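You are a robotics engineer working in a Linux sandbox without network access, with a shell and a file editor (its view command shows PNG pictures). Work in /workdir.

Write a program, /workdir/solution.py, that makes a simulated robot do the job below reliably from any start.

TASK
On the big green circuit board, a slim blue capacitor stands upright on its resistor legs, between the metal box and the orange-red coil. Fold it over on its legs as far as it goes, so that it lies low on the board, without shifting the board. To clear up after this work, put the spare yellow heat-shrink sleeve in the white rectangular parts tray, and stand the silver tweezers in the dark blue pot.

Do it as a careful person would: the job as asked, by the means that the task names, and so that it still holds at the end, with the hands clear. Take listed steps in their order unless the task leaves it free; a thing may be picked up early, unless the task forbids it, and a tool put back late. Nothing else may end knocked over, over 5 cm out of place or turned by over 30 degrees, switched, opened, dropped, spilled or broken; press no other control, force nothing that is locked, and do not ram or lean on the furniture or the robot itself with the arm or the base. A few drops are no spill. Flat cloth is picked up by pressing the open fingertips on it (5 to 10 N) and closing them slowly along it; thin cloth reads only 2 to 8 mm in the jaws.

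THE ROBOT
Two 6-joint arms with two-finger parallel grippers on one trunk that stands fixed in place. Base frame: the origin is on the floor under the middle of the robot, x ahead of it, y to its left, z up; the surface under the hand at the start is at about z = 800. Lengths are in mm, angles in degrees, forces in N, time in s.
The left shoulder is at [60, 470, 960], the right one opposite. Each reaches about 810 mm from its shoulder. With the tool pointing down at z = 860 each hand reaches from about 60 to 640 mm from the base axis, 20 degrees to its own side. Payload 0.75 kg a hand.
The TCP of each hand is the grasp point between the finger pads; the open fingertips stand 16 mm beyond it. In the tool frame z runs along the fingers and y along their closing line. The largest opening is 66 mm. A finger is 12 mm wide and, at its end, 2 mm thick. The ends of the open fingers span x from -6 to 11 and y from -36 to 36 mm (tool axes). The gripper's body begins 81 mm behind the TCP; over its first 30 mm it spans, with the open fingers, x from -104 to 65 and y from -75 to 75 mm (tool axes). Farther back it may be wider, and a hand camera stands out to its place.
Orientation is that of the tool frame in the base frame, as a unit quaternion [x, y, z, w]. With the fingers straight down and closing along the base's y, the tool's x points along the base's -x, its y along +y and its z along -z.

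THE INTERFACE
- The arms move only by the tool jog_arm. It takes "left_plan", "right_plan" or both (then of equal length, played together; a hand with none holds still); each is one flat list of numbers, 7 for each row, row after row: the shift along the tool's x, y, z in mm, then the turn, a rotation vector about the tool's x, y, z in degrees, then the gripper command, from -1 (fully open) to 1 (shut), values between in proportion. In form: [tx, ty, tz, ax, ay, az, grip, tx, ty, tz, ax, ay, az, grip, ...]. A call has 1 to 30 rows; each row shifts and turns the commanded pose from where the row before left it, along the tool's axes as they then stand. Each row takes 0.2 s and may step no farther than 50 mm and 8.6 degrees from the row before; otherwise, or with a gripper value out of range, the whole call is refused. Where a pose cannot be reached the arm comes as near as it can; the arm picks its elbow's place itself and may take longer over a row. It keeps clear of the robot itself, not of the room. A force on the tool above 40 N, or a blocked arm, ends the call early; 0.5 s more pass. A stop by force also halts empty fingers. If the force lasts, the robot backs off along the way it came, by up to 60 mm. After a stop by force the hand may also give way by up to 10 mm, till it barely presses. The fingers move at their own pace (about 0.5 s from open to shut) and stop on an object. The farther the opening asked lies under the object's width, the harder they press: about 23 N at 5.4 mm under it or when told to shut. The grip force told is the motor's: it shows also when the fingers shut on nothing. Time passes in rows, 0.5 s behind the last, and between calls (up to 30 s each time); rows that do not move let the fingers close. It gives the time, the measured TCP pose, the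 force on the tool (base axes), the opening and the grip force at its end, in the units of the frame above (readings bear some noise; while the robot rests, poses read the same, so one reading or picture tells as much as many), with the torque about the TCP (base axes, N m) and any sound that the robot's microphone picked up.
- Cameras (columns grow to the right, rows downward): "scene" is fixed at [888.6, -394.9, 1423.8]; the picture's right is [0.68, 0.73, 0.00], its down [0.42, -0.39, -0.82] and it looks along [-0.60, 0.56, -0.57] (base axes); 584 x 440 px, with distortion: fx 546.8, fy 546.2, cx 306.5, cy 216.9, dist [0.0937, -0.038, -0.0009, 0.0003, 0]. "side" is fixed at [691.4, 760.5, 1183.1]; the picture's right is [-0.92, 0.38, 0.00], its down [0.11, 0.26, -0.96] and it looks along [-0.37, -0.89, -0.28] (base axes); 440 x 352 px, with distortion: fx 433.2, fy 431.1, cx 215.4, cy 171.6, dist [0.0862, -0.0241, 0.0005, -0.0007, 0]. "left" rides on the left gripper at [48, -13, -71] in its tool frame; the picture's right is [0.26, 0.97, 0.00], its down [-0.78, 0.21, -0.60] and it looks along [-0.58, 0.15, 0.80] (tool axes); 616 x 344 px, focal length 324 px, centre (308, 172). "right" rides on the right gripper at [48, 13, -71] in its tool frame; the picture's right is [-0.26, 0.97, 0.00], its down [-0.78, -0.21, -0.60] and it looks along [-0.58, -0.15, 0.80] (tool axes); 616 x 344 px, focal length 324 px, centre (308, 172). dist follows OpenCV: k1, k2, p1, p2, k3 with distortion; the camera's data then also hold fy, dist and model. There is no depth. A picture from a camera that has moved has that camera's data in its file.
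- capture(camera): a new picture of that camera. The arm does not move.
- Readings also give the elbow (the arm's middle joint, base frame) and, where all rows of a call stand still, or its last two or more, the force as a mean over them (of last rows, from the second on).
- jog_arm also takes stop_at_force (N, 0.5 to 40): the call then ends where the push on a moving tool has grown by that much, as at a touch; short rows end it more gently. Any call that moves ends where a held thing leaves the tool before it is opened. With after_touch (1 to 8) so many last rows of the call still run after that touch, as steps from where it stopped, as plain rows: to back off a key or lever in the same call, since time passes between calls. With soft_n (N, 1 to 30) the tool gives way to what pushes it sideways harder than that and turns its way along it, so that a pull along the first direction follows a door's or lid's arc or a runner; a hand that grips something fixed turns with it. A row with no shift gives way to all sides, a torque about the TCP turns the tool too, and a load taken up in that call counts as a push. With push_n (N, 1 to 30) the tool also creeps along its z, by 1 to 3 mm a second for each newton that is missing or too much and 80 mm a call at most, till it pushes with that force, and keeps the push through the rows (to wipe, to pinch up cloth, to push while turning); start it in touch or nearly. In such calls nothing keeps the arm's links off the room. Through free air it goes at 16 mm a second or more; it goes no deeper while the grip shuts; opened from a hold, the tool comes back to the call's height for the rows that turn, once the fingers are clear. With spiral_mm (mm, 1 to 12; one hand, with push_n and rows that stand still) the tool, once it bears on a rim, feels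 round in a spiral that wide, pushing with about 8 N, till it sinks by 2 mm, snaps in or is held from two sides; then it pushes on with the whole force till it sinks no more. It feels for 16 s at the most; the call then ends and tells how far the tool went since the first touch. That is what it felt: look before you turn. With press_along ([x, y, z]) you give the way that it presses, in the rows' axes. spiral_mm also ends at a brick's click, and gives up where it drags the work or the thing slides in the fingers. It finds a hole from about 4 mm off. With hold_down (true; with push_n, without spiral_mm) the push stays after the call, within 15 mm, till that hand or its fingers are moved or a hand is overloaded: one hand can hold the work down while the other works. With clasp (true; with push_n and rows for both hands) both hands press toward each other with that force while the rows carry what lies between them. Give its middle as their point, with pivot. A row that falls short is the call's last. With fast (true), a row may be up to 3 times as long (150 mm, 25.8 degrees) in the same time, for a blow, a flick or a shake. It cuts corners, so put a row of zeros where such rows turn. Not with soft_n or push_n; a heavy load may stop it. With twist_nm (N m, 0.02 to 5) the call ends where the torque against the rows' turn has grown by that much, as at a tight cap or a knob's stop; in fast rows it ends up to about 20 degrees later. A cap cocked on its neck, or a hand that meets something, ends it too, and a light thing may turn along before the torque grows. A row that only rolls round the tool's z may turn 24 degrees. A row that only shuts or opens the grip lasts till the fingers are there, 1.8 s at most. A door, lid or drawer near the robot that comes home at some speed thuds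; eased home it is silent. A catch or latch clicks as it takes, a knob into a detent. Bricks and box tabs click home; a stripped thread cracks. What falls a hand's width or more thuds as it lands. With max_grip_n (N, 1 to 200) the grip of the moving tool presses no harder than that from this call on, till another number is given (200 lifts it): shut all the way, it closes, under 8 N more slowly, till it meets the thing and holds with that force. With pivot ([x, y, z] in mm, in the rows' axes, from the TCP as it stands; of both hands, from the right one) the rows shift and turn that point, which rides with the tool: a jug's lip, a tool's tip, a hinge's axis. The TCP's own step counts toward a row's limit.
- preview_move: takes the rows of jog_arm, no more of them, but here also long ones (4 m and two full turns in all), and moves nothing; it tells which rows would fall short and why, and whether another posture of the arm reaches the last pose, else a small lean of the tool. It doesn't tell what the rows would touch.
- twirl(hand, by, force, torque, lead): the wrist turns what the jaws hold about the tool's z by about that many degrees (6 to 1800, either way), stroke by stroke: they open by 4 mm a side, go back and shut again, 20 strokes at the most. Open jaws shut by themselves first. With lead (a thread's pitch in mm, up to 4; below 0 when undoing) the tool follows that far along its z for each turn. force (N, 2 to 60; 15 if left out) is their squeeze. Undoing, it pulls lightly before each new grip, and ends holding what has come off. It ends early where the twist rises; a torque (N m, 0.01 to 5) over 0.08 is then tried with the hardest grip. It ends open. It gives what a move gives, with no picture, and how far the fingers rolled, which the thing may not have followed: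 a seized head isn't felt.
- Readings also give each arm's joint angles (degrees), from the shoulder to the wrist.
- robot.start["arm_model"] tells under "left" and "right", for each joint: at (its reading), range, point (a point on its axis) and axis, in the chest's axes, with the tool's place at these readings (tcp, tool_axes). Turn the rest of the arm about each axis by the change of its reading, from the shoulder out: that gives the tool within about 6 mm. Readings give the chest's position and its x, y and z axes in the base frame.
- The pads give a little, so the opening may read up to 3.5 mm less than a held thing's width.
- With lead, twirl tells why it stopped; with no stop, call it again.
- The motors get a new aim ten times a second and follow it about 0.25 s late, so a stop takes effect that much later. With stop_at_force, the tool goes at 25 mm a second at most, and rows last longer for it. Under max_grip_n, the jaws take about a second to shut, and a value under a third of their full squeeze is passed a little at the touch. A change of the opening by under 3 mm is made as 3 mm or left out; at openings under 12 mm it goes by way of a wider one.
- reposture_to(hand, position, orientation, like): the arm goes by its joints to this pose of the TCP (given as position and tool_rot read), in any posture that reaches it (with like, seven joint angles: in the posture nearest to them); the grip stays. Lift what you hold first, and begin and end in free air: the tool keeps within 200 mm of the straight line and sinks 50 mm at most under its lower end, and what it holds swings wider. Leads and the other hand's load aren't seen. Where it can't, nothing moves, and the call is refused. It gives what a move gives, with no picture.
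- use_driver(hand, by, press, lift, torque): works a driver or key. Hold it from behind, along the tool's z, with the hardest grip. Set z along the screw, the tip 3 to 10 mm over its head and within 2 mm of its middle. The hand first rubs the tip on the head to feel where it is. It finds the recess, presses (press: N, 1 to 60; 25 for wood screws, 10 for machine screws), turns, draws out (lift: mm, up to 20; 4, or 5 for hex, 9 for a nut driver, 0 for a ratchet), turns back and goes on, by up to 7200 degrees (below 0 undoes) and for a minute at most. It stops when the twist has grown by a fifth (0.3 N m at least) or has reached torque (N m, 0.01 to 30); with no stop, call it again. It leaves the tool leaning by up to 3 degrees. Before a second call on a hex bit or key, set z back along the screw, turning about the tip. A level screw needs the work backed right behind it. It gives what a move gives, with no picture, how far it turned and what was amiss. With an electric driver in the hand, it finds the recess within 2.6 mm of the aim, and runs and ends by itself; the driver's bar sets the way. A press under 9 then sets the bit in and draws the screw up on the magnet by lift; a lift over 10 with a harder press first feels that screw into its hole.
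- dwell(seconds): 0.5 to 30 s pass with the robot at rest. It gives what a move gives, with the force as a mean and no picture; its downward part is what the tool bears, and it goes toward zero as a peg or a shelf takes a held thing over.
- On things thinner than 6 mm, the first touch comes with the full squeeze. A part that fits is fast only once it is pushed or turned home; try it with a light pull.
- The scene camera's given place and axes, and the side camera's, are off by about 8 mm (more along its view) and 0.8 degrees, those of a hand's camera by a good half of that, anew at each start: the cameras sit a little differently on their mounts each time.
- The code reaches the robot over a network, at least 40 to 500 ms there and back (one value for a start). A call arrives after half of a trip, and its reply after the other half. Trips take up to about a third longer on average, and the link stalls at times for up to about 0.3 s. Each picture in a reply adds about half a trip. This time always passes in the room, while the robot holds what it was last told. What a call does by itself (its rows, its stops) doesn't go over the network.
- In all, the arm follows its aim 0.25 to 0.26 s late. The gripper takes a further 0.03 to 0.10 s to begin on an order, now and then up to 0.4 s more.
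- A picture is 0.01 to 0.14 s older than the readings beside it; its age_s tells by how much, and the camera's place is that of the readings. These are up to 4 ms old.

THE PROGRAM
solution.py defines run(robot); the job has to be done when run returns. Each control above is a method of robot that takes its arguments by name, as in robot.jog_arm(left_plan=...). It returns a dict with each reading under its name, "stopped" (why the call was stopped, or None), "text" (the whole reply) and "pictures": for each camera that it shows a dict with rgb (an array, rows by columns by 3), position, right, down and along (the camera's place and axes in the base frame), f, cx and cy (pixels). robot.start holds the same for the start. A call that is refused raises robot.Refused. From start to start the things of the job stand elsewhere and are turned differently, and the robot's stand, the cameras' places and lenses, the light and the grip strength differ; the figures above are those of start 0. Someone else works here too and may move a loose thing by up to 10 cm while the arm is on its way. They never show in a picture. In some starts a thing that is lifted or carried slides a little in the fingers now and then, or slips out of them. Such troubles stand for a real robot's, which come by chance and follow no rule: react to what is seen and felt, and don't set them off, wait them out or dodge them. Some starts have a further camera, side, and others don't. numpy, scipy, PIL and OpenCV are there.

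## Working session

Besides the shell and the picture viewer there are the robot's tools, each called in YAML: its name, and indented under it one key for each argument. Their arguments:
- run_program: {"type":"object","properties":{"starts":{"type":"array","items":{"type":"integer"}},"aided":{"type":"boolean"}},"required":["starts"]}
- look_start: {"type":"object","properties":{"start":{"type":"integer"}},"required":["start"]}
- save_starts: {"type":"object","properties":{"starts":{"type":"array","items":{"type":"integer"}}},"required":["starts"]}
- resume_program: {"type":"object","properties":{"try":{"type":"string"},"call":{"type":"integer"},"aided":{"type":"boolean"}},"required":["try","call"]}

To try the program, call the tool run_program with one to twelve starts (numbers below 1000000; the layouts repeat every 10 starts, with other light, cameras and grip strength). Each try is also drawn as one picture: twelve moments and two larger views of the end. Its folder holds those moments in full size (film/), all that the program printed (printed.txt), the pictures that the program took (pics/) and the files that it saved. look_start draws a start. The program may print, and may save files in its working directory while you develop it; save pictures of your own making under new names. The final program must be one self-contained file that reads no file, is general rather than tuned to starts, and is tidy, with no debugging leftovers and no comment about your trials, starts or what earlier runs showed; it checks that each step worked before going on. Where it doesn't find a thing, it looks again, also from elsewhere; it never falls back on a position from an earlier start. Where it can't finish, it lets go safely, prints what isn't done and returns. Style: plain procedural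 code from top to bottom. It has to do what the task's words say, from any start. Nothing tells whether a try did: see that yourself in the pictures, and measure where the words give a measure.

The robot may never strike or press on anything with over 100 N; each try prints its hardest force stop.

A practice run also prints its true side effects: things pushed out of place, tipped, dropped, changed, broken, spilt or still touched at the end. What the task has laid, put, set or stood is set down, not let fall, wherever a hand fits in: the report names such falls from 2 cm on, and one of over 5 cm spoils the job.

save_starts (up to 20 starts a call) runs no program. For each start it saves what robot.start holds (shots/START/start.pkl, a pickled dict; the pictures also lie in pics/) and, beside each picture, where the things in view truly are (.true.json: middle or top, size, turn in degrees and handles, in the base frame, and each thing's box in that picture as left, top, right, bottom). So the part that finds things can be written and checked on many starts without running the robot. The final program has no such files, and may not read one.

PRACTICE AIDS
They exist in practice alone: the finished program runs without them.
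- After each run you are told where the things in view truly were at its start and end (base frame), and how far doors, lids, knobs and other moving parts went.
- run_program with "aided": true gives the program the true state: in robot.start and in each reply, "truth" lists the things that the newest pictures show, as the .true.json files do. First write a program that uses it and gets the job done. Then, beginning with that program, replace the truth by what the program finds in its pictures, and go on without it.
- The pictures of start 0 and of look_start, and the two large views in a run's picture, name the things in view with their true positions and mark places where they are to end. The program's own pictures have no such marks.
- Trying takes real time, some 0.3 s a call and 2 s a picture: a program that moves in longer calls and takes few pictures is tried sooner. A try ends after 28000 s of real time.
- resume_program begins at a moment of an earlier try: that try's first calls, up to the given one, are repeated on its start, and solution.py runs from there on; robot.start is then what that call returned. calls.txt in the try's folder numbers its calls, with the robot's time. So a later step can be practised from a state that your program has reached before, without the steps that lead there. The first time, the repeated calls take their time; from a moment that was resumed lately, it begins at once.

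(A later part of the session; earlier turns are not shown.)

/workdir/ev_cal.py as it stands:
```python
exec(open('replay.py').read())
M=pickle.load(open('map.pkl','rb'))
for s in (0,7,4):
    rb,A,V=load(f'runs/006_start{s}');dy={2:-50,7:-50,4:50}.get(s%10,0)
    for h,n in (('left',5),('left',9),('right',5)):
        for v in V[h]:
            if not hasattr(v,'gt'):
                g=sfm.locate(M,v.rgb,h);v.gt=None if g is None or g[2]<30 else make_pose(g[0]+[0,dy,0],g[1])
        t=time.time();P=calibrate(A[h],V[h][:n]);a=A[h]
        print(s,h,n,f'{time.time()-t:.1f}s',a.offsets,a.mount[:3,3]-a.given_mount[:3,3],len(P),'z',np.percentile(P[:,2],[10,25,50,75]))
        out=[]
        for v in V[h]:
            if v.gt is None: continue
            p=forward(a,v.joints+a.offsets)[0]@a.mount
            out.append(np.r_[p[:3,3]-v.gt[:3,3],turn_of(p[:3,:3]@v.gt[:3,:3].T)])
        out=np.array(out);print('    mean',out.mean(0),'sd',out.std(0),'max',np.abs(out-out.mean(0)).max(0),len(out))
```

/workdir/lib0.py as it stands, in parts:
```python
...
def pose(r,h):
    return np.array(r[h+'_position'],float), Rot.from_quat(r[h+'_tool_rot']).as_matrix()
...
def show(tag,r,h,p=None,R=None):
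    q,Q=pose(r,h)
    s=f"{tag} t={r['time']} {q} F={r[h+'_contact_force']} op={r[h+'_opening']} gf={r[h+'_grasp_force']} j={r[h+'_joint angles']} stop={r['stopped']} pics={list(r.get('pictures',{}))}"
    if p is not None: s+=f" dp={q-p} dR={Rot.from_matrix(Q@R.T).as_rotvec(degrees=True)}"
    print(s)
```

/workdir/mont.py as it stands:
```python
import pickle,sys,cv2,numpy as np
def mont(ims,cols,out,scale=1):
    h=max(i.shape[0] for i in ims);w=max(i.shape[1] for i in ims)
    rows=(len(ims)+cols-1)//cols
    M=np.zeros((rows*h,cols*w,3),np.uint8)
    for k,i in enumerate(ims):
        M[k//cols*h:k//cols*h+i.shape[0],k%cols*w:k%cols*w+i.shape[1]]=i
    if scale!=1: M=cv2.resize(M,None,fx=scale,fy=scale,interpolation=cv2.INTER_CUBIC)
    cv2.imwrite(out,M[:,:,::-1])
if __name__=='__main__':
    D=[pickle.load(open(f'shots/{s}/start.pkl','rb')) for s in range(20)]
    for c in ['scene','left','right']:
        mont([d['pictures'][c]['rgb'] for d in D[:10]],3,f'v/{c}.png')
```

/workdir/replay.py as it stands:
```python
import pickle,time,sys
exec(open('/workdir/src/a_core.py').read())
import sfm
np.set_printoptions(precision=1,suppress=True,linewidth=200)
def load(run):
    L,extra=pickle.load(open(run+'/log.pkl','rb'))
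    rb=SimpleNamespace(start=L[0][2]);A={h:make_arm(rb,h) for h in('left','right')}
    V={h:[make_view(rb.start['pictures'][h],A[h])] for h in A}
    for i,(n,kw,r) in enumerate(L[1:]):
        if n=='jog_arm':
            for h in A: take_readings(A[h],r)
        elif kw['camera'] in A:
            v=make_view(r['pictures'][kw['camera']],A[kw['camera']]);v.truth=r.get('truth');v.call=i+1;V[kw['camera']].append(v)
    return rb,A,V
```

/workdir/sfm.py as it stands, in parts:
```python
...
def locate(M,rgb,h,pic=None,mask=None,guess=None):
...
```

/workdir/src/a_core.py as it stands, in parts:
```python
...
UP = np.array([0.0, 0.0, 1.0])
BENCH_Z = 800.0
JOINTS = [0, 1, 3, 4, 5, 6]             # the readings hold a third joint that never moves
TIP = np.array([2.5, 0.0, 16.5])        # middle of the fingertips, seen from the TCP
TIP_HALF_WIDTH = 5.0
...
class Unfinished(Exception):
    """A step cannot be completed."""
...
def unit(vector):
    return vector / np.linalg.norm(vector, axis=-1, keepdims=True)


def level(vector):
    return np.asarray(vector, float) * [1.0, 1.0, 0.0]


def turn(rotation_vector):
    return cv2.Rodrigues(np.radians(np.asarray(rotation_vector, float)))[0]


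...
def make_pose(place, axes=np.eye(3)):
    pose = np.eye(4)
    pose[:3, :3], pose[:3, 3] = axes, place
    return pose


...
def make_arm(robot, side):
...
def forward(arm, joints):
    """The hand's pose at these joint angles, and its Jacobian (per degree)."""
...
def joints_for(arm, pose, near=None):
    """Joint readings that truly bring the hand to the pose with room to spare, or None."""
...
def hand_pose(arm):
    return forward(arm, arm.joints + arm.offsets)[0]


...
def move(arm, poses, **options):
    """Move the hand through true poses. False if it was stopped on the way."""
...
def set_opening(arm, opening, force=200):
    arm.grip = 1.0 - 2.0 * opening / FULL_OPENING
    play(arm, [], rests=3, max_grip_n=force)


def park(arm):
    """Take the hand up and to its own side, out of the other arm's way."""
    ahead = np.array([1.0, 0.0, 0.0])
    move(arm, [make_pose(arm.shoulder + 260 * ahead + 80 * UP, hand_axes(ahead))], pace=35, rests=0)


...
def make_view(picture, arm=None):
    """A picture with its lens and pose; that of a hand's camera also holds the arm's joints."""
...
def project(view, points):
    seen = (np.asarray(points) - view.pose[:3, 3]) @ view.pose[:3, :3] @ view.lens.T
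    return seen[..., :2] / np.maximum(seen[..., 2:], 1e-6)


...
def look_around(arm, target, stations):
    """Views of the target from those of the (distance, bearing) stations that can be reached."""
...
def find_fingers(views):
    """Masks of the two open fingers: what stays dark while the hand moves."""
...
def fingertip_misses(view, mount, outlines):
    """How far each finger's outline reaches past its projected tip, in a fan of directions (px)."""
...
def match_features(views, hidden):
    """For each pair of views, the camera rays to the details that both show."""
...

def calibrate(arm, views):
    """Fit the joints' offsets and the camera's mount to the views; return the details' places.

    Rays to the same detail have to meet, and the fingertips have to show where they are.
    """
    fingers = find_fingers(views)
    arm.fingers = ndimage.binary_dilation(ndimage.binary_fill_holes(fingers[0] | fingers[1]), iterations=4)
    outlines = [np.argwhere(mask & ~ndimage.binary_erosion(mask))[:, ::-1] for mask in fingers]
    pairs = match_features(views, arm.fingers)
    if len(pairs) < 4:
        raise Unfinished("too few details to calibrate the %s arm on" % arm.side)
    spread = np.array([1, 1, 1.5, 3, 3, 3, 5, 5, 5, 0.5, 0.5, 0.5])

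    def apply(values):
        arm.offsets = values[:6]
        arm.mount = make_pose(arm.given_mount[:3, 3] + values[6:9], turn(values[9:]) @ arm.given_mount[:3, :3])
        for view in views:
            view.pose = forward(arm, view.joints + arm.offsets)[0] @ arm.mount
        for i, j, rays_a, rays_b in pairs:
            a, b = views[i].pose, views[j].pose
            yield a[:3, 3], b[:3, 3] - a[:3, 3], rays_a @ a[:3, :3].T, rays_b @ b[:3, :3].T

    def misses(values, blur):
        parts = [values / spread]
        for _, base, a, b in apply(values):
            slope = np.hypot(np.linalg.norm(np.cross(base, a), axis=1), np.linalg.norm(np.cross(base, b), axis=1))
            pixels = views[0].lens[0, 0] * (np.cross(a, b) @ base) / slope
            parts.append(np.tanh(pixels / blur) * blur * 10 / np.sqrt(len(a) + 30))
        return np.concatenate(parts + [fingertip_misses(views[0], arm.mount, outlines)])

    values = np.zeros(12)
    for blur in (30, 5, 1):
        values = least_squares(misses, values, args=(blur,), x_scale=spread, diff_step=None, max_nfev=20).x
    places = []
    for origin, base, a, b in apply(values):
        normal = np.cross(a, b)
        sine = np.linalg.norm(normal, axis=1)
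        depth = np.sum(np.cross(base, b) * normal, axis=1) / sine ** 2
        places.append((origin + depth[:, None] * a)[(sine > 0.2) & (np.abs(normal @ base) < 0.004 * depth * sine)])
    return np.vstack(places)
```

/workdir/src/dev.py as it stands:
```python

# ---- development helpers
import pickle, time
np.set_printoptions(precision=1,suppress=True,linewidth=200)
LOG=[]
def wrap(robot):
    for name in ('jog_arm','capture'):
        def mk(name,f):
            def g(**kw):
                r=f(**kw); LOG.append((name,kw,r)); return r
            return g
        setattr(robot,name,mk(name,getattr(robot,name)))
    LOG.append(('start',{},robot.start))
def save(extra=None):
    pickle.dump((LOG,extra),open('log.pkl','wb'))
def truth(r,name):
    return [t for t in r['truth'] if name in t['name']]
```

View /workdir/v/a.png

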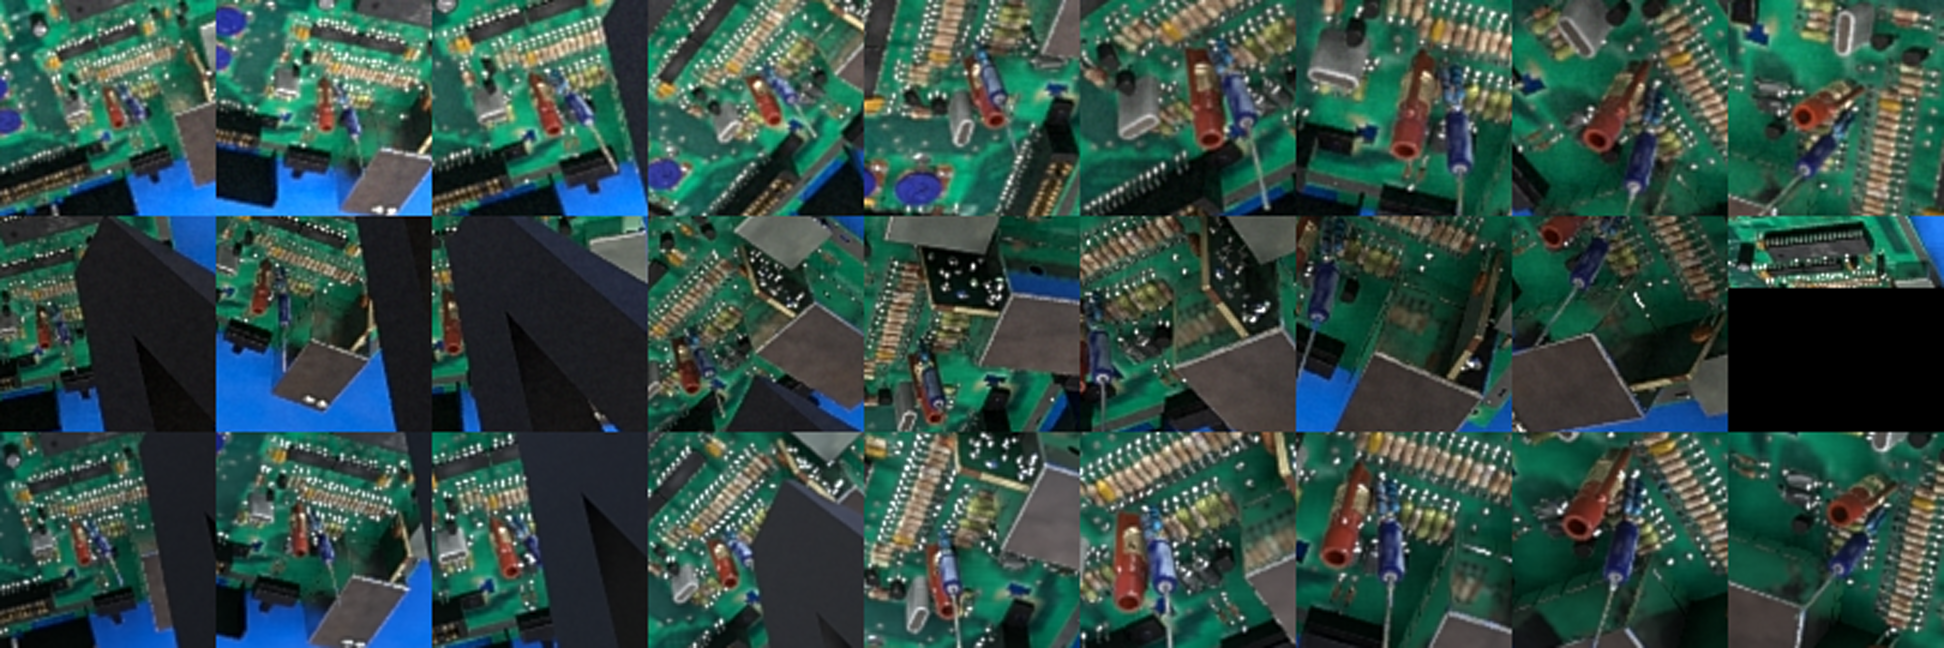

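```bash
cd /workdir && cat > t4.py <<'E'
exec(open('replay.py').read())
from mont import mont
def shares(rgb):
    c=rgb.astype(np.float32); return np.moveaxis(c/(c.sum(2,keepdims=True)+20),2,0)
def ramp(x,a,b): return np.clip((x-a)/(b-a),0,1)
ims=[]
for s in (0,7,4):
    rb,A,V=load(f'runs/006_start{s}')
    for k in (2,7):
        v=V['left'][k];r,g,b=shares(v.rgb)
        red=ramp(r-g,0.15,0.3)
        navy=ramp(b-g,0.05,0.18)*ramp(g-r,0.16,0.08)
        green=ramp(g-r,0.15,0.25)*ramp(g-b,0.03,0.08)
        ims+=[v.rgb,np.uint8(255*np.dstack([red,green*0.5,navy]))]
mont(ims,2,'v/a.png',1)
E
python3 t4.py; python3 - <<'E'
import json,glob
for s in range(10):
    seen={}
    for f in glob.glob(f'/workdir/shots/{s}/pics/*.true.json'):
        for t in json.load(open(f))['things']:
            if 'centre' in t and any(k in t['name'] for k in('wide heat','tray','capac')): seen[(t['name'][:9],tuple(t['centre']),t.get('yaw'))]=1
    print(s,sorted(seen))
E
```

```text
0 [('upright b', (663.0, 161.0, 824.0), None), ('white par', (380.0, 150.0, 807.0), -90.0), ('wide heat', (410.0, 270.0, 803.0), -90.0), ('wide heat', (534.0, -72.0, 805.0), -80.0)]
1 [('upright b', (663.0, 161.0, 824.0), None), ('white par', (380.0, 150.0, 807.0), -90.0), ('wide heat', (410.0, 270.0, 803.0), -90.0), ('wide heat', (534.0, -72.0, 805.0), -80.0)]
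2 [('upright b', (663.0, 111.0, 824.0), None), ('white par', (380.0, 100.0, 807.0), -90.0), ('wide heat', (410.0, 220.0, 803.0), -90.0), ('wide heat', (534.0, -122.0, 805.0), -80.0)]
3 [('upright b', (663.0, 161.0, 824.0), None), ('white par', (380.0, 150.0, 807.0), -90.0), ('wide heat', (410.0, 270.0, 803.0), -90.0), ('wide heat', (534.0, -72.0, 805.0), -80.0)]
4 [('upright b', (663.0, 211.0, 824.0), None), ('white par', (380.0, 200.0, 807.0), -90.0), ('wide heat', (410.0, 320.0, 803.0), -90.0), ('wide heat', (534.0, -22.0, 805.0), -80.0)]
5 [('upright b', (663.0, 161.0, 824.0), None), ('white par', (380.0, 150.0, 807.0), -90.0), ('wide heat', (410.0, 270.0, 803.0), -90.0), ('wide heat', (534.0, -72.0, 805.0), -80.0)]
6 [('upright b', (663.0, 161.0, 824.0), None), ('white par', (380.0, 150.0, 807.0), -90.0), ('wide heat', (410.0, 270.0, 803.0), -90.0), ('wide heat', (534.0, -72.0, 805.0), -80.0)]
7 [('upright b', (663.0, 111.0, 824.0), None), ('white par', (380.0, 100.0, 807.0), -90.0), ('wide heat', (410.0, 220.0, 803.0), -90.0), ('wide heat', (534.0, -122.0, 805.0), -80.0)]
8 [('upright b', (663.0, 161.0, 824.0), None), ('white par', (380.0, 150.0, 807.0), -90.0), ('wide heat', (410.0, 270.0, 803.0), -90.0), ('wide heat', (534.0, -72.0, 805.0), -80.0)]
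9 [('upright b', (663.0, 161.0, 824.0), None), ('white par', (380.0, 150.0, 807.0), -90.0), ('wide heat', (410.0, 270.0, 803.0), -90.0), ('wide heat', (534.0, -72.0, 805.0), -80.0)]
```

View /workdir/v/a.png

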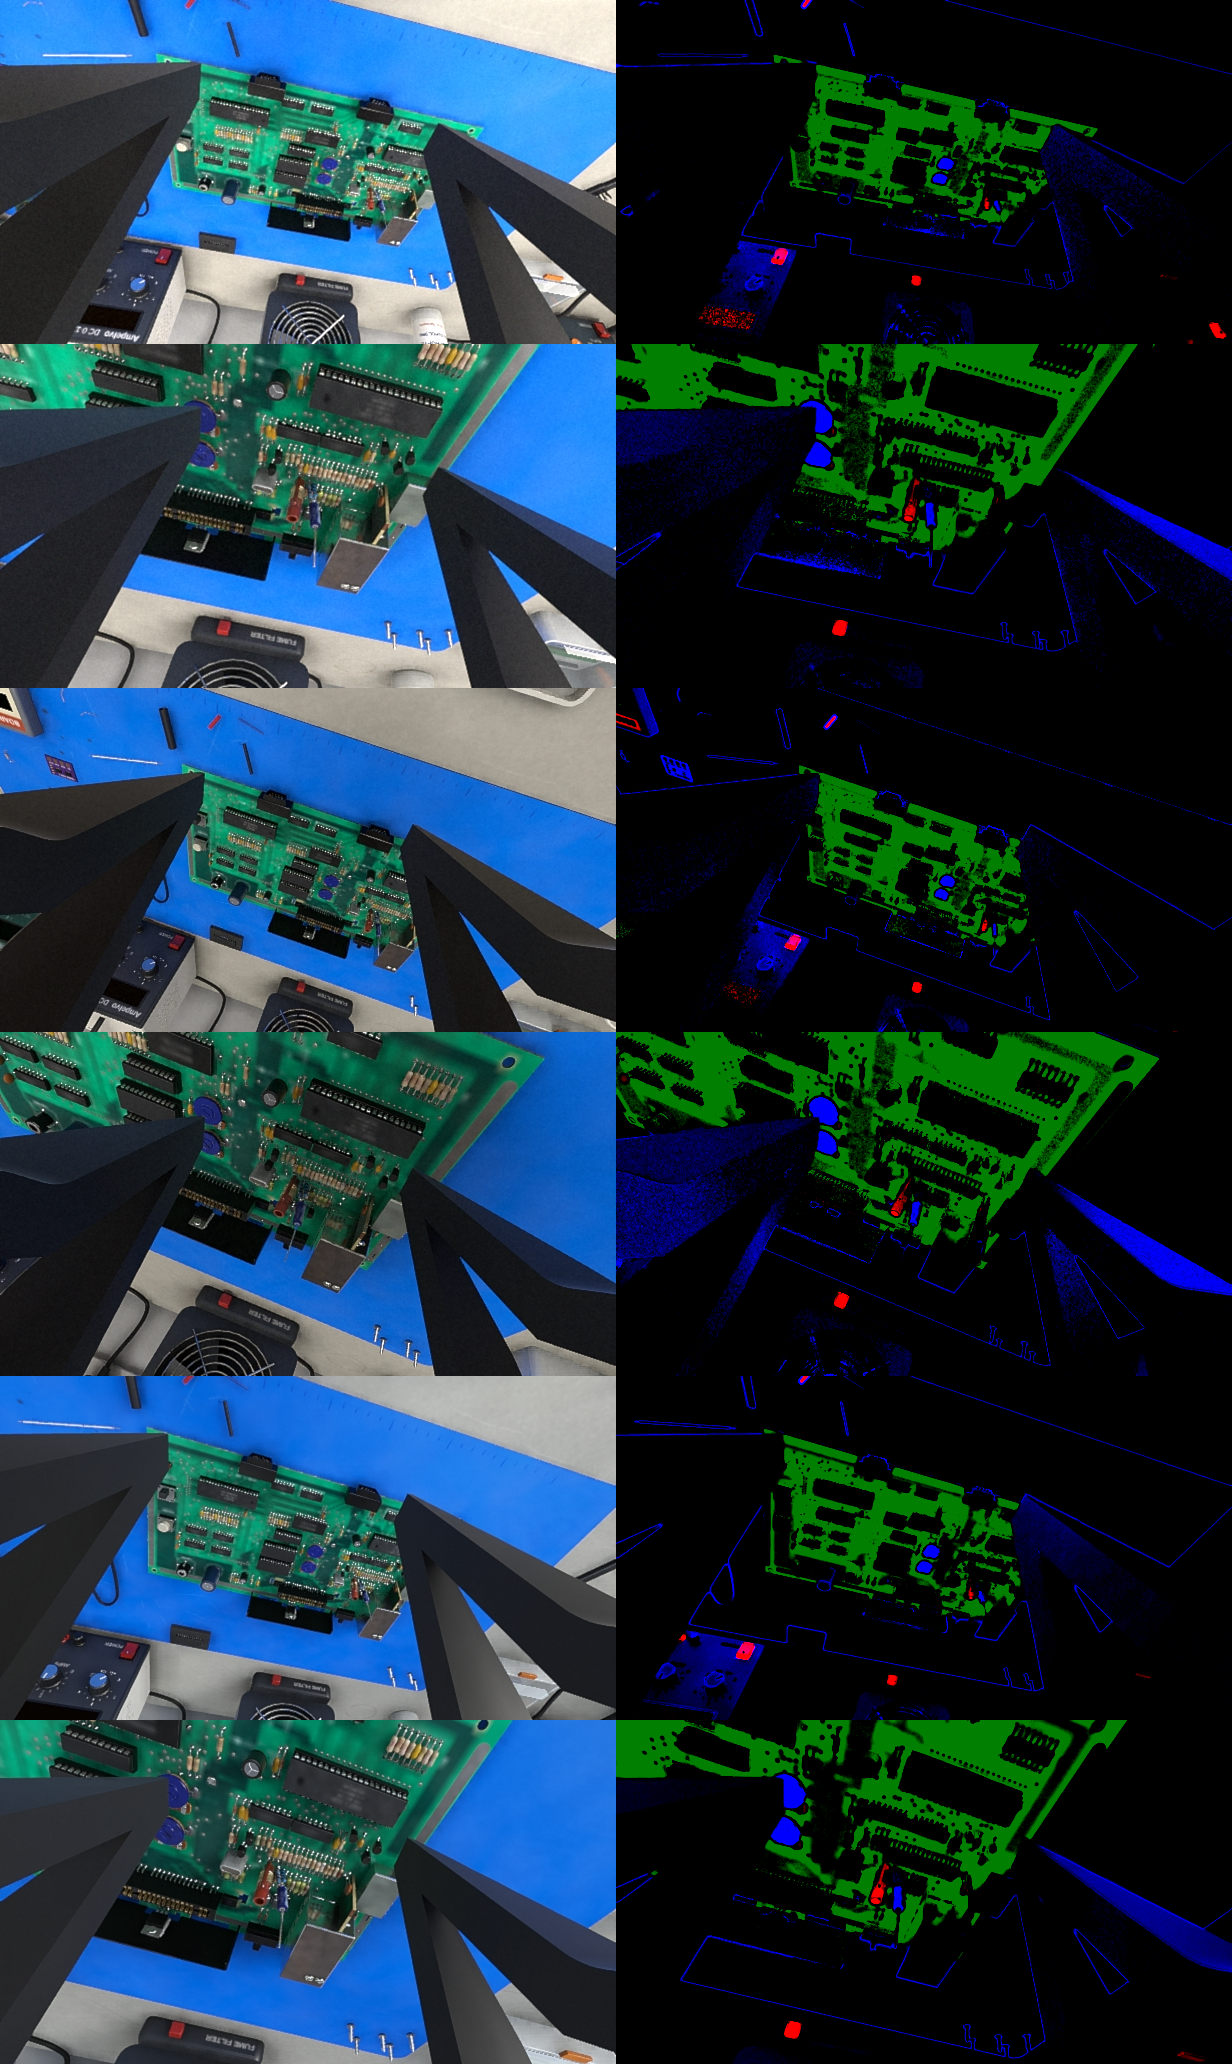

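```bash
cd /workdir && cat > src/b_see.py <<'E'


# ---------------------------------------------------------------- colours

def ramp(values, low, high):
    return np.clip((values - low) / (high - low), 0.0, 1.0)


def colour_map(view, name):
    """How much each pixel has the named colour, from 0 to 1."""
    rgb = view.rgb.astype(np.float32)
    r, g, b = np.moveaxis(rgb / (rgb.sum(axis=2, keepdims=True) + 20), 2, 0)
    if name == "green":
        return ramp(g - r, 0.12, 0.22) * ramp(g - b, 0.0, 0.06)
    if name == "red":
        return ramp(r - g, 0.13, 0.28)
    if name == "navy":
        return ramp(b - g, 0.04, 0.16) * ramp(g - r, 0.16, 0.08)
    return ramp(g - b, 0.14, 0.24) * ramp(r - g, -0.06, 0.0) * ramp(r - g, 0.2, 0.14)


def sample(view, image, points):
    """The image's values where the points show in the view, and which of them do show."""
    pixels = project(view, points).reshape(-1, 2).T[::-1]
    free = np.ones(image.shape[:2], np.uint8)
    if view.arm and view.arm.fingers is not None:
        free[view.arm.fingers] = 0
    shown = ndimage.map_coordinates(free, pixels, order=0).reshape(points.shape[:-1]) > 0
    return ndimage.map_coordinates(image, pixels, order=1).reshape(shown.shape) * shown, shown


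def vote(views, name, points):
    """How well the views that show each point agree that it has the named colour."""
    values, shown = zip(*(sample(view, colour_map(view, name), points) for view in views))
    return np.sum(values, axis=0) / (np.sum(shown, axis=0) + 0.5)


def grid(centre, reach, step):
    """Points all round the centre, as far as `reach` along each axis."""
    lines = [middle + np.arange(-far, far + 1e-6, step) for middle, far in zip(centre, reach)]
    return np.stack(np.meshgrid(*lines, indexing="ij"), axis=-1)


def blobs(mask):
    """The connected parts of a mask, the largest first."""
    labels, count = ndimage.label(mask, np.ones((3, 3)))
    sizes = np.bincount(labels.ravel())
    return [labels == label for label in sorted(range(1, count + 1), key=lambda label: -sizes[label])[:25]]


def box_round(points):
    """Middle, direction, length and width of the smallest level box round the points."""
    middle, sides, angle = cv2.minAreaRect(points[:, :2].astype(np.float32))
    along = turn((angle + 90 * (sides[1] > sides[0])) * UP)[:, 0]
    return SimpleNamespace(place=np.append(middle, points[:, 2].mean()), along=along,
                           length=max(sides), width=min(sides))


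# ---------------------------------------------------------------- the board and its capacitor

BOARD_HEIGHT = 6.0                      # of its upper face over the bench
BODY_HEIGHT = 22.0                      # of the middle of the capacitor's body over the board
BODY_RADIUS = 2.7
FULL_FOLD = 68.0


def find_board(views):
    """The box round the largest green patch on the bench, or None."""
    points = grid([550, 0, BENCH_Z + BOARD_HEIGHT], [450, 700, 0], 3.0)[:, :, 0]
    green = ndimage.binary_opening(vote(views, "green", points) > 0.3)
    patches = blobs(ndimage.binary_closing(green, iterations=5))
    if patches and patches[0].sum() * 3.0 ** 2 > 3000:
        return box_round(points[patches[0]])
    return None


def find_capacitor(views, board):
    """The middle of the navy body that stands above the board beside something red, or None."""
    reach = board.length / 2 + 20
    points = grid(board.place + BODY_HEIGHT * UP, [reach, reach, 6], 1.5)
    navy, red = (ndimage.gaussian_filter(vote(views, name, points), 1.0).mean(axis=2) for name in ("navy", "red"))
    points = points.mean(axis=2)
    inside = ((np.abs((points - board.place) @ board.along) < board.length / 2)
              & (np.abs((points - board.place) @ np.cross(board.along, UP)) < board.width / 2))
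    score = navy * ndimage.maximum_filter(red, 17) * inside
    print("capacitor score", score.max(), np.max(score * (np.linalg.norm(points - points.reshape(-1, 3)[score.argmax()], axis=-1) > 10)))
    return points.reshape(-1, 3)[score.argmax()] if score.max() > 0.01 else None


def centre_capacitor(views, rough):
    """The middle of the upright body, from close views, and how clearly they show it."""
    points = grid(rough, [12, 12, 20], 0.5)
    score = ndimage.gaussian_filter(vote(views, "navy", points) ** 2, [3, 3, 9], mode="constant")
    return points.reshape(-1, 3)[score.argmax()], score.max()
E
cat > t5.py <<'E'
exec(open('replay.py').read());exec(open('src/b_see.py').read())
M=pickle.load(open('map.pkl','rb'))
for s in range(20):
    st=pickle.load(open(f'shots/{s}/start.pkl','rb'));rb=SimpleNamespace(start=st)
    A={h:make_arm(rb,h) for h in('left','right')}
    V=[make_view(p,A.get(k)) for k,p in st['pictures'].items()]
    b=find_board(V);print(s,len(V),b and (b.place,b.along,round(b.length),round(b.width)))
for s in (0,7,4):
    rb,A,V=load(f'runs/006_start{s}');dy={2:-50,7:-50,4:50}.get(s%10,0);a=A['left'];V=V['left']
    g=sfm.locate(M,V[7].rgb,'left');gt=make_pose(g[0]+[0,dy,0],g[1])
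    tr=lambda p:(gt@np.linalg.inv(forward(a,V[7].joints+a.offsets)[0]@a.mount)@np.append(p,1))[:3]-[0,dy,0]
    P=calibrate(a,V[:5]);t=time.time();b=find_board(V[:5]);print(s,b,time.time()-t)
    z=np.percentile(P[:,2],10);b.place[2]=z
    c=find_capacitor(V[:5],b);print(' z',z,c,tr(c),time.time()-t)
    n=10 if s!=7 else 9
    P=calibrate(a,V[:n]);t=time.time();c,sc=centre_capacitor(V[5:n],c);print('  ',c,tr(c),sc,np.percentile(P[:,2],10),time.time()-t)
    c,sc=centre_capacitor(V[6:9],c);print('  ',c,tr(c),sc)
E
python3 t5.py
```

```text
0 4 (array([631.2,  87.5, 806. ]), array([0., 1., 0.]), 267, 150)
1 4 (array([636.3,  75.6, 806. ]), array([0., 1., 0.]), 284, 152)
2 4 (array([640.2,  40.3, 806. ]), array([-0.,  1.,  0.]), 273, 160)
3 4 (array([661.2,  74.7, 806. ]), array([-0.,  1.,  0.]), 274, 166)
4 4 (array([655., 125., 806.]), array([0., 1., 0.]), 276, 162)
5 4 (array([643.8,  81.5, 806. ]), array([-0.1,  1. ,  0. ]), 276, 159)
6 4 (array([644.5,  87.5, 806. ]), array([0., 1., 0.]), 255, 147)
7 4 (array([647.3,  23.4, 806. ]), array([0., 1., 0.]), 259, 167)
8 4 (array([644.5,  83. , 806. ]), array([0., 1., 0.]), 276, 159)
9 4 (array([652. ,  78.5, 806. ]), array([0., 1., 0.]), 279, 162)
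10 4 (array([640. ,  90.5, 806. ]), array([0., 1., 0.]), 267, 150)
11 4 (array([627.2,  86.6, 806. ]), array([-0.1,  1. ,  0. ]), 293, 156)
12 4 (array([646. ,  42.5, 806. ]), array([0., 1., 0.]), 267, 156)
13 4 (array([638.5,  87.5, 806. ]), array([0., 1., 0.]), 267, 171)
14 4 (array([656.5, 129.5, 806. ]), array([0., 1., 0.]), 273, 183)
15 4 (array([652.9,  87.7, 806. ]), array([-0.,  1.,  0.]), 283, 158)
16 4 (array([644.5,  75.5, 806. ]), array([0., 1., 0.]), 243, 153)
17 4 (array([644.5,  33.5, 806. ]), array([0., 1., 0.]), 267, 159)
18 4 (array([629.5,  72.5, 806. ]), array([0., 1., 0.]), 261, 135)
19 4 (array([646.,  86., 806.]), array([0., 1., 0.]), 288, 156)
0 namespace(place=array([646.5,  93.3, 806. ]), along=array([-0.,  1.,  0.]), length=276.1104431152344, width=166.1088104248047) 0.051357269287109375
capacitor score 0.3213823848466846 0.06022975024995789
 z 802.7246120203167 [664.  173.7 824.7] [663.6 161.7 825.3] 0.3655683994293213
   [664.5 172.2 829.7] [662.8 160.8 828.1] 0.3306636803484859 806.007312927004 0.08048582077026367
   [664.5 172.7 829.7] [662.8 161.3 828.1] 0.3850677133730626
7 namespace(place=array([647.7,   9.8, 806. ]), along=array([0., 1., 0.]), length=276.3338623046875, width=190.1259307861328) 0.0553591251373291
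capacitor score 0.2325784270477043 0.04768018533599411
 z 802.7197468605779 [657.5  90.1 824.7] [664.4 160.7 826.6] 0.3729817867279053
   [655.5  90.1 831.2] [662.5 161.  828.9] 0.2637203761605039 806.9882941456474 0.0636441707611084
   [655.5  90.1 830.7] [662.5 161.  828.4] 0.3416567392045807
4 namespace(place=array([655. , 117.5, 806. ]), along=array([0., 1., 0.]), length=297.0, width=180.0) 0.052488088607788086
capacitor score 0.27264016024858173 0.05659667964582682
 z 822.7271863892879 [659.  207.  844.7] [664.7 160.7 827.3] 0.41069555282592773
   [656.5 207.5 837.2] [662.6 161.3 828.7] 0.3623866683320741 813.3008264977035 0.07870793342590332
   [656.5 207.  836.7] [662.6 160.8 828.2] 0.4109884496938414
```

```bash
cd /workdir && python3 - <<'E'
s=open('src/a_core.py').read()
a=s.index('def calibrate(arm, views):')
s=s[:a]+'''def calibrate(arm, views):
    """Fit the joints' offsets and the camera's mount to views of the board; return its height.

    Rays to the same detail have to meet, near the bench, and the fingertips have to show where they are.
    """
    fingers = find_fingers(views)
    arm.fingers = ndimage.binary_dilation(ndimage.binary_fill_holes(fingers[0] | fingers[1]), iterations=4)
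    outlines = [np.argwhere(mask & ~ndimage.binary_erosion(mask))[:, ::-1] for mask in fingers]
    pairs = match_features(views, arm.fingers)
    if len(pairs) < 4:
        raise Unfinished("too few details to calibrate the %s arm on" % arm.side)
    spread = np.array([1, 1, 1.5, 3, 3, 3, 5, 5, 5, 0.5, 0.5, 0.5])

    def meet(values):
        """By how many pixels each pair's rays miss each other, and the height of the low details."""
        arm.offsets = values[:6]
        arm.mount = make_pose(arm.given_mount[:3, 3] + values[6:9], turn(values[9:]) @ arm.given_mount[:3, :3])
        for view in views:
            view.pose = forward(arm, view.joints + arm.offsets)[0] @ arm.mount
        gaps, heights = [], []
        for i, j, rays_a, rays_b in pairs:
            a, b = rays_a @ views[i].pose[:3, :3].T, rays_b @ views[j].pose[:3, :3].T
            base, normal = views[j].pose[:3, 3] - views[i].pose[:3, 3], np.cross(a, b)
            off_a, off_b = np.cross(base, a), np.cross(base, b)
            gaps.append(views[0].lens[0, 0] * (normal @ base) / np.sqrt(np.sum(off_a ** 2 + off_b ** 2, axis=1)))
            depth = np.sum(off_b * normal, axis=1) / np.sum(normal ** 2, axis=1)
            heights.append(views[i].pose[2, 3] + depth * a[:, 2])
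        heights = np.sort(np.concatenate(heights))
        return gaps, heights[len(heights) // 10:len(heights) // 3].mean()

    def misses(values, blur):
        gaps, height = meet(values)
        gaps = [np.tanh(gap / blur) * blur * 10 / np.sqrt(len(gap) + 30) for gap in gaps]
        return np.concatenate(gaps + [values / spread, [(height - BENCH_Z - BOARD_HEIGHT) / 1.5],
                                      fingertip_misses(views[0], arm.mount, outlines)])

    values = np.zeros(12)
    for blur in (30, 5, 1):
        values = least_squares(misses, values, args=(blur,), x_scale=spread, max_nfev=20).x
    return meet(values)[1]
'''
s=s.replace("BENCH_Z = 800.0\n","BENCH_Z = 800.0\nBOARD_HEIGHT = 6.5                      # of its upper face over the bench\n")
open('src/a_core.py','w').write(s)
s=open('src/b_see.py').read()
s=s.replace("BOARD_HEIGHT = 6.0                      # of its upper face over the bench\n","")
open('src/b_see.py','w').write(s)
s=open('ev_cal.py').read()
s=s.replace("len(P),'z',np.percentile(P[:,2],[10,25,50,75]))","'z',P)")
open('ev_cal.py','w').write(s)
E
python3 ev_cal.py
```

```text
0 left 5 2.0s [-0.   0.1 -0.6 -2.7  2.4 -2.9] [-7.4 -1.3  5.6] z 806.3527222947472
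    mean [ 0.4  8.6  1.9 -0.   0.   1. ] sd [1.2 2.1 0.6 0.1 0.1 0.1] max [2.2 4.  2.1 0.3 0.3 0.3] 13
0 left 9 4.6s [-0.   0.3 -0.9 -2.7  2.4 -3.2] [-7.5 -1.5  5.8] z 806.5606451037148
    mean [ 1.1  8.   1.3  0.1 -0.1  0.8] sd [1.1 2.3 0.6 0.1 0.1 0.1] max [1.9 4.6 1.8 0.2 0.3 0.3] 13
0 right 5 1.8s [ 0.   0.2 -0.2 -3.3  1.   2.2] [ 8.6 -3.6  0.9] z 806.3313032068243
    mean [ 5.9 -7.8  1.7  0.5  0.3 -0.7] sd [1.1 1.6 1.1 0.1 0.1 0.2] max [1.8 3.  2.5 0.2 0.2 0.4] 8
7 left 5 2.0s [ 0.  -0.2 -0.4  5.  -0.3 -1.6] [ 2.4  0.8 -3.7] z 806.3918868101802
    mean [ -4.8 -14.4   1.    0.2  -0.1  -1.8] sd [2.6 3.4 0.6 0.1 0.1 0.1] max [4.6 5.7 1.5 0.2 0.2 0.1] 12
7 left 9 6.8s [ 0.  -0.1 -0.5  5.  -0.1 -1.3] [ 2.4  0.9 -4. ] z 806.6507656946479
    mean [ -4.9 -14.3   1.5   0.2   0.1  -1.7] sd [2.6 3.3 0.6 0.1 0.1 0.1] max [4.8 5.6 1.6 0.1 0.2 0.1] 12
7 right 5 2.6s [-0.  -0.  -0.3  1.4  0.4  2. ] [-3.4  0.1 -1.7] z 806.581920131041
    mean [-0.2  2.2  0.9  0.1  0.1  0.5] sd [1.1 1.  0.8 0.1 0.1 0.1] max [2.  1.6 1.6 0.1 0.1 0.2] 8
4 left 5 1.7s [ 0.   0.6 -1.3  0.5  4.  -3.1] [-5.9  7.3  4.4] z 807.3633351334713
    mean [-6.9 -2.6  2.3  0.4 -0.  -0.6] sd [1.1 0.9 1.2 0.1 0.2 0.1] max [2.4 1.6 3.3 0.3 0.4 0.3] 13
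4 left 9 5.2s [ 0.   0.5 -1.4  0.6  4.  -2.7] [-6.4  7.5  4.7] z 807.8300798430859
    mean [-6.4 -3.1  2.9  0.   0.  -0.4] sd [1.1 0.9 1.  0.1 0.1 0.1] max [2.8 2.  2.9 0.1 0.2 0.3] 13
4 right 5 2.2s [-0.   0.4 -1.   0.4 -0.3 -3.2] [-2.6 -0.3  2.5] z 806.8579030665112
    mean [ 6.4  1.5  1.  -0.1  0.   0.1] sd [0.6 1.  0.5 0.1 0.1 0.1] max [1.2 2.2 1.  0.2 0.1 0.2] 7
```

```bash
cd /workdir && sed -i 's/^BOARD_HEIGHT = 6.5 /BOARD_HEIGHT = 5.5 /' src/a_core.py && cat > e5.py <<'E'
def push_axes(arm, ahead, place, wide):
    side = np.cross(UP, ahead)
    drift = np.clip(unit(level(place - arm.shoulder)) @ side, -0.14, 0.14)
    for lean in np.radians(np.arange(20, 46, 2.5)):
        along = unit(np.sin(lean) * ahead + drift * side - np.cos(lean) * UP)
        across = unit(side - along * (side @ along))
        if wide: axes = np.column_stack([wide*across, np.cross(along, wide*across), along])
        else: axes = np.column_stack([np.cross(across, along), across, along])
        joints = joints_for(arm, make_pose(place, axes))
        if joints is not None and joints[2] > 45:
            break
    print('lean',np.degrees(lean),joints)
    return axes
def arc(foot, ahead, angle, radius=23.0, gap=BODY_RADIUS+1.5):
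    return foot + turn(angle * np.cross(UP, ahead)) @ (radius * UP - gap * ahead)
def tell(robot,arm,tag,goal=None):
    r=robot.capture(camera='side' if 'side' in robot.start['pictures'] else 'scene')
    r2=robot.capture(camera='left')
    c=truth(r,'capac')+truth(r2,'capac')
    print(tag,hand_pose(arm)[:3,3],'err',None if goal is None else hand_pose(arm)[:3,3]-goal,'F',arm.reply[arm.side+'_contact_force'],arm.reply['stopped'],c and (c[0]['now'],c[0]['pivot']))
def run(robot):
    wrap(robot)
    try: go(robot)
    finally: save()
def go(robot):
    left,right=make_arm(robot,'left'),make_arm(robot,'right');arm=left
    print(arm.limits)
    V=[make_view(p,{'left':left,'right':right}.get(k)) for k,p in robot.start['pictures'].items()]
    board=find_board(V)
    park(right)
    V=[v for v in V if v.arm is arm]+look_around(arm,board.place,[(400,0),(330,35),(300,0),(330,-35)])
    z=calibrate(arm,V);board=find_board(V);c=find_capacitor(V,board)
    W=look_around(arm,c,[(175,-20),(170,30),(180,70)])
    z=calibrate(arm,V+W);c,sc=centre_capacitor(W,c);print(c,sc,z)
    board=find_board(V+W)
    side=board.along*np.sign(board.along@(c-board.place));ahead=np.cross(side,UP);print('ahead',ahead*100)
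    foot=c-BODY_HEIGHT*UP+1.5*side
    axes=push_axes(arm,ahead,arc(foot,ahead,68),WIDE)
    p0=arc(foot,ahead,-15)
    move(arm,[make_pose(p0-35*ahead+50*UP,axes)],rests=2)
    set_opening(arm,0)
    move(arm,[make_pose(p0-25*ahead+12*UP,axes)],rests=3,pace=12);tell(robot,arm,'pre',p0-25*ahead+12*UP)
    move(arm,[make_pose(p0,axes)],rests=3,pace=6);tell(robot,arm,'p0',p0)
    for a0,a1 in((-15,15),(15,45),(45,68),(68,80),(80,95)):
        P=[arc(foot,ahead,min(a,68))-UP*max(0,a-68)*0.4 for a in np.linspace(a0,a1,5)[1:]]
        move(arm,[make_pose(p,axes) for p in P],rests=2,pace=4,free=False);tell(robot,arm,a1,P[-1])
    move(arm,[make_pose(P[-1]+50*UP-15*ahead,axes)],rests=2,pace=10);tell(robot,arm,'up')
    set_opening(arm,66)
    W=look_around(arm,c+12*ahead-6*UP,[(175,-20),(170,30),(180,70)]);tell(robot,arm,'end')
WIDE=1
E
cat src/a_core.py src/b_see.py src/dev.py e5.py > solution.py
```

```text
(no output)
```

run_program:
  starts: [0]
  aided: true

```text
start 0: the program ran to its end; ended at 69 s after 50 calls; force stops 0; side effects: none; picture: runs/007_start0/film.png
truly, at the start (base frame, mm): upright blue capacitor middle [663.0, 161.0, 824.0], turned to -0.0 degrees (shut 0.0, open 68.0); wide heat-shrink sleeve middle [410.0, 270.0, 803.0], turned -90.0 degrees; white parts tray top [380.0, 150.0, 803.0], turned -90.0 degrees; curved tweezers middle [357.0, 31.0, 801.0], turned 173.0 degrees; tool pot middle [443.0, -106.0, 840.0], turned 17.0 degrees; tweezers leaf middle [357.0, 31.0, 805.0], turned to 5.0 degrees (shut 5.0, open 0.0); cement resistor middle [362.0, 150.0, 806.0], turned -96.0 degrees; cement resistor middle [386.0, 150.0, 806.0], turned -82.0 degrees; one-amp ceramic fuse middle [416.0, 166.0, 806.0],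 turned -90.0 degrees; white parts tray middle [380.0, 150.0, 807.0], turned -90.0 degrees; two-amp ceramic fuse middle [410.0, 136.0, 806.0], turned -70.0 degrees; fine heat-shrink sleeve middle [510.0, -2.0, 803.0], turned -15.0 degrees; wide heat-shrink sleeve middle [534.0, -72.0, 805.0], turned -80.0 degrees; thin heat-shrink sleeve middle [538.0, -2.0, 803.0], turned -70.0 degrees; solid-core audio wire middle [581.0, -122.0, 803.0], turned -90.0 degrees; processor chip middle [600.0, 8.0, 811.0], turned -90.0 degrees
truly, at the end (base frame, mm): upright blue capacitor middle [686.0, 159.0, 824.0], turned to 10.5 degrees (shut 0.0, open 68.0); wide heat-shrink sleeve middle [410.0, 270.0, 803.0], turned -90.0 degrees; white parts tray top [380.0, 150.0, 803.0], turned -90.0 degrees; curved tweezers middle [357.0, 31.0, 801.0], turned 173.0 degrees; tool pot middle [443.0, -106.0, 840.0], turned 17.0 degrees; phase trimmer wheel middle [652.0, 100.0, 810.0], turned to -0.0 degrees (shut -130.0, open 130.0); bus buffer chip middle [643.0, 70.0, 811.0], turned -94.0 degrees; video chip middle [630.0, 174.0, 811.0], turned -94.0 degrees; console circuit board middle [657.0, 79.0, 819.0], turned -94.0 degrees; hue trimmer wheel middle [674.0, 98.0, 810.0], turned to -0.0 degrees (shut -130.0, open 130.0); ram two memory chip middle [663.0, 65.0, 811.0], turned -94.0 degrees; ram one memory chip middle [682.0, 63.0, 811.0], turned -94.0 degrees; processor chip middle [610.0, 11.0, 811.0], turned -94.0 degrees; blue bench mat middle [675.0, 20.0, 801.0], turned -90.0 degrees; channel switch middle [746.0, 155.0, 810.0], slid to 0.2 (shut 0.0, open 5.0); thin heat-shrink sleeve middle [538.0, -2.0, 803.0], turned -70.0 degrees
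truly, parts that move: upright blue capacitor turns from 0 (shut) to 68 (open) degrees: -0 at the start, -0 to 10.5 on the way, 10.5 at the end; tweezers leaf turns from 5 (shut) to 0 (open) degrees: 5 at the start, 5 to 5 on the way, 5 at the end; phase trimmer wheel turns from -130 (shut) to 130 (open) degrees: -0 at the start, -0 to -0 on the way, -0 at the end; hue trimmer wheel turns from -130 (shut) to 130 (open) degrees: -0 at the start, -0 to -0 on the way, -0 at the end; channel switch slides from 0 (shut) to 5 (open) mm: 0 at the start, 0 to 0.2 on the way, 0.2 at the end; reset button slides from 0 (shut) to 2 (open) mm: -0 at the start, -0 to -0 on the way, -0 at the end
[[-175.  175.]
 [-104.   70.]
 [   2.  178.]
 [-175.  175.]
 [-105.  126.]
 [-175.  175.]]
capacitor score 0.2615434446777249 0.06329727982743716
[665.5 171.5 831. ] 0.39094293321945117 806.1141705909087
ahead [100.  -0.   0.]
lean 32.5 [ 27.9  56.6  48.1  -7.7  41.4 -55.8]
pre [632.  170.  841.8] err [ 1.5 -3.  -0.4] F [-16.6, 9.1, 3.8] None (-0.0, [663.0, 157.0, 806.0])
p0 [652.7 173.  827.7] err [-2.8  0.  -2.4] F [-17.4, 10.1, 1.9] None (-0.0, [663.0, 157.0, 806.0])
15 [664.4 171.1 832.6] err [-3.  -1.9  0.3] F [-19.0, 9.2, 5.1] None (0.6, [664.0, 157.0, 806.0])
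45 [675.7 168.2 829.2] err [-3.1 -4.8  1. ] F [-26.9, 12.9, 2.5] None (8.6, [673.0, 157.0, 806.0])
68 [682.  170.8 821.3] err [-3.3 -2.2 -0.2] F [-24.8, 13.2, 2.1] None (9.3, [679.0, 156.0, 806.0])
80 [683.7 170.4 820.9] err [-1.6 -2.6  4.2] F [-23.3, 10.7, 6.5] None (9.3, [680.0, 156.0, 806.0])
95 [685.9 170.4 817.7] err [ 0.7 -2.6  6.9] F [1.8, -2.8, 9.0] None (10.4, [683.0, 156.0, 806.0])
up [668.  173.9 859.1] err None F [2.8, 0.6, -7.1] None (10.5, [683.0, 156.0, 806.0])
end [621.  123.5 880.4] err None F [-7.7, 6.3, 1.1] None (10.5, [683.0, 156.0, 806.0])
```

```bash
cd /workdir && cat > t6.py <<'E'
exec(open('replay.py').read())
from mont import mont
L,_=pickle.load(open(sys.argv[1]+'/log.pkl','rb'))
S=[r['pictures']['side']['rgb'] for n,kw,r in L if n=='capture' and kw['camera']=='side']
H=[r['pictures']['left']['rgb'] for n,kw,r in L if n=='capture' and kw['camera']=='left']
print(len(S),len(H))
mont([h[20:260,170:450] for h in H[7:15]],4,'v/a.png',1.7)
mont(S[:8],4,'v/b.png',1)
E
python3 t6.py runs/007_start0
```

```text
9 19
```

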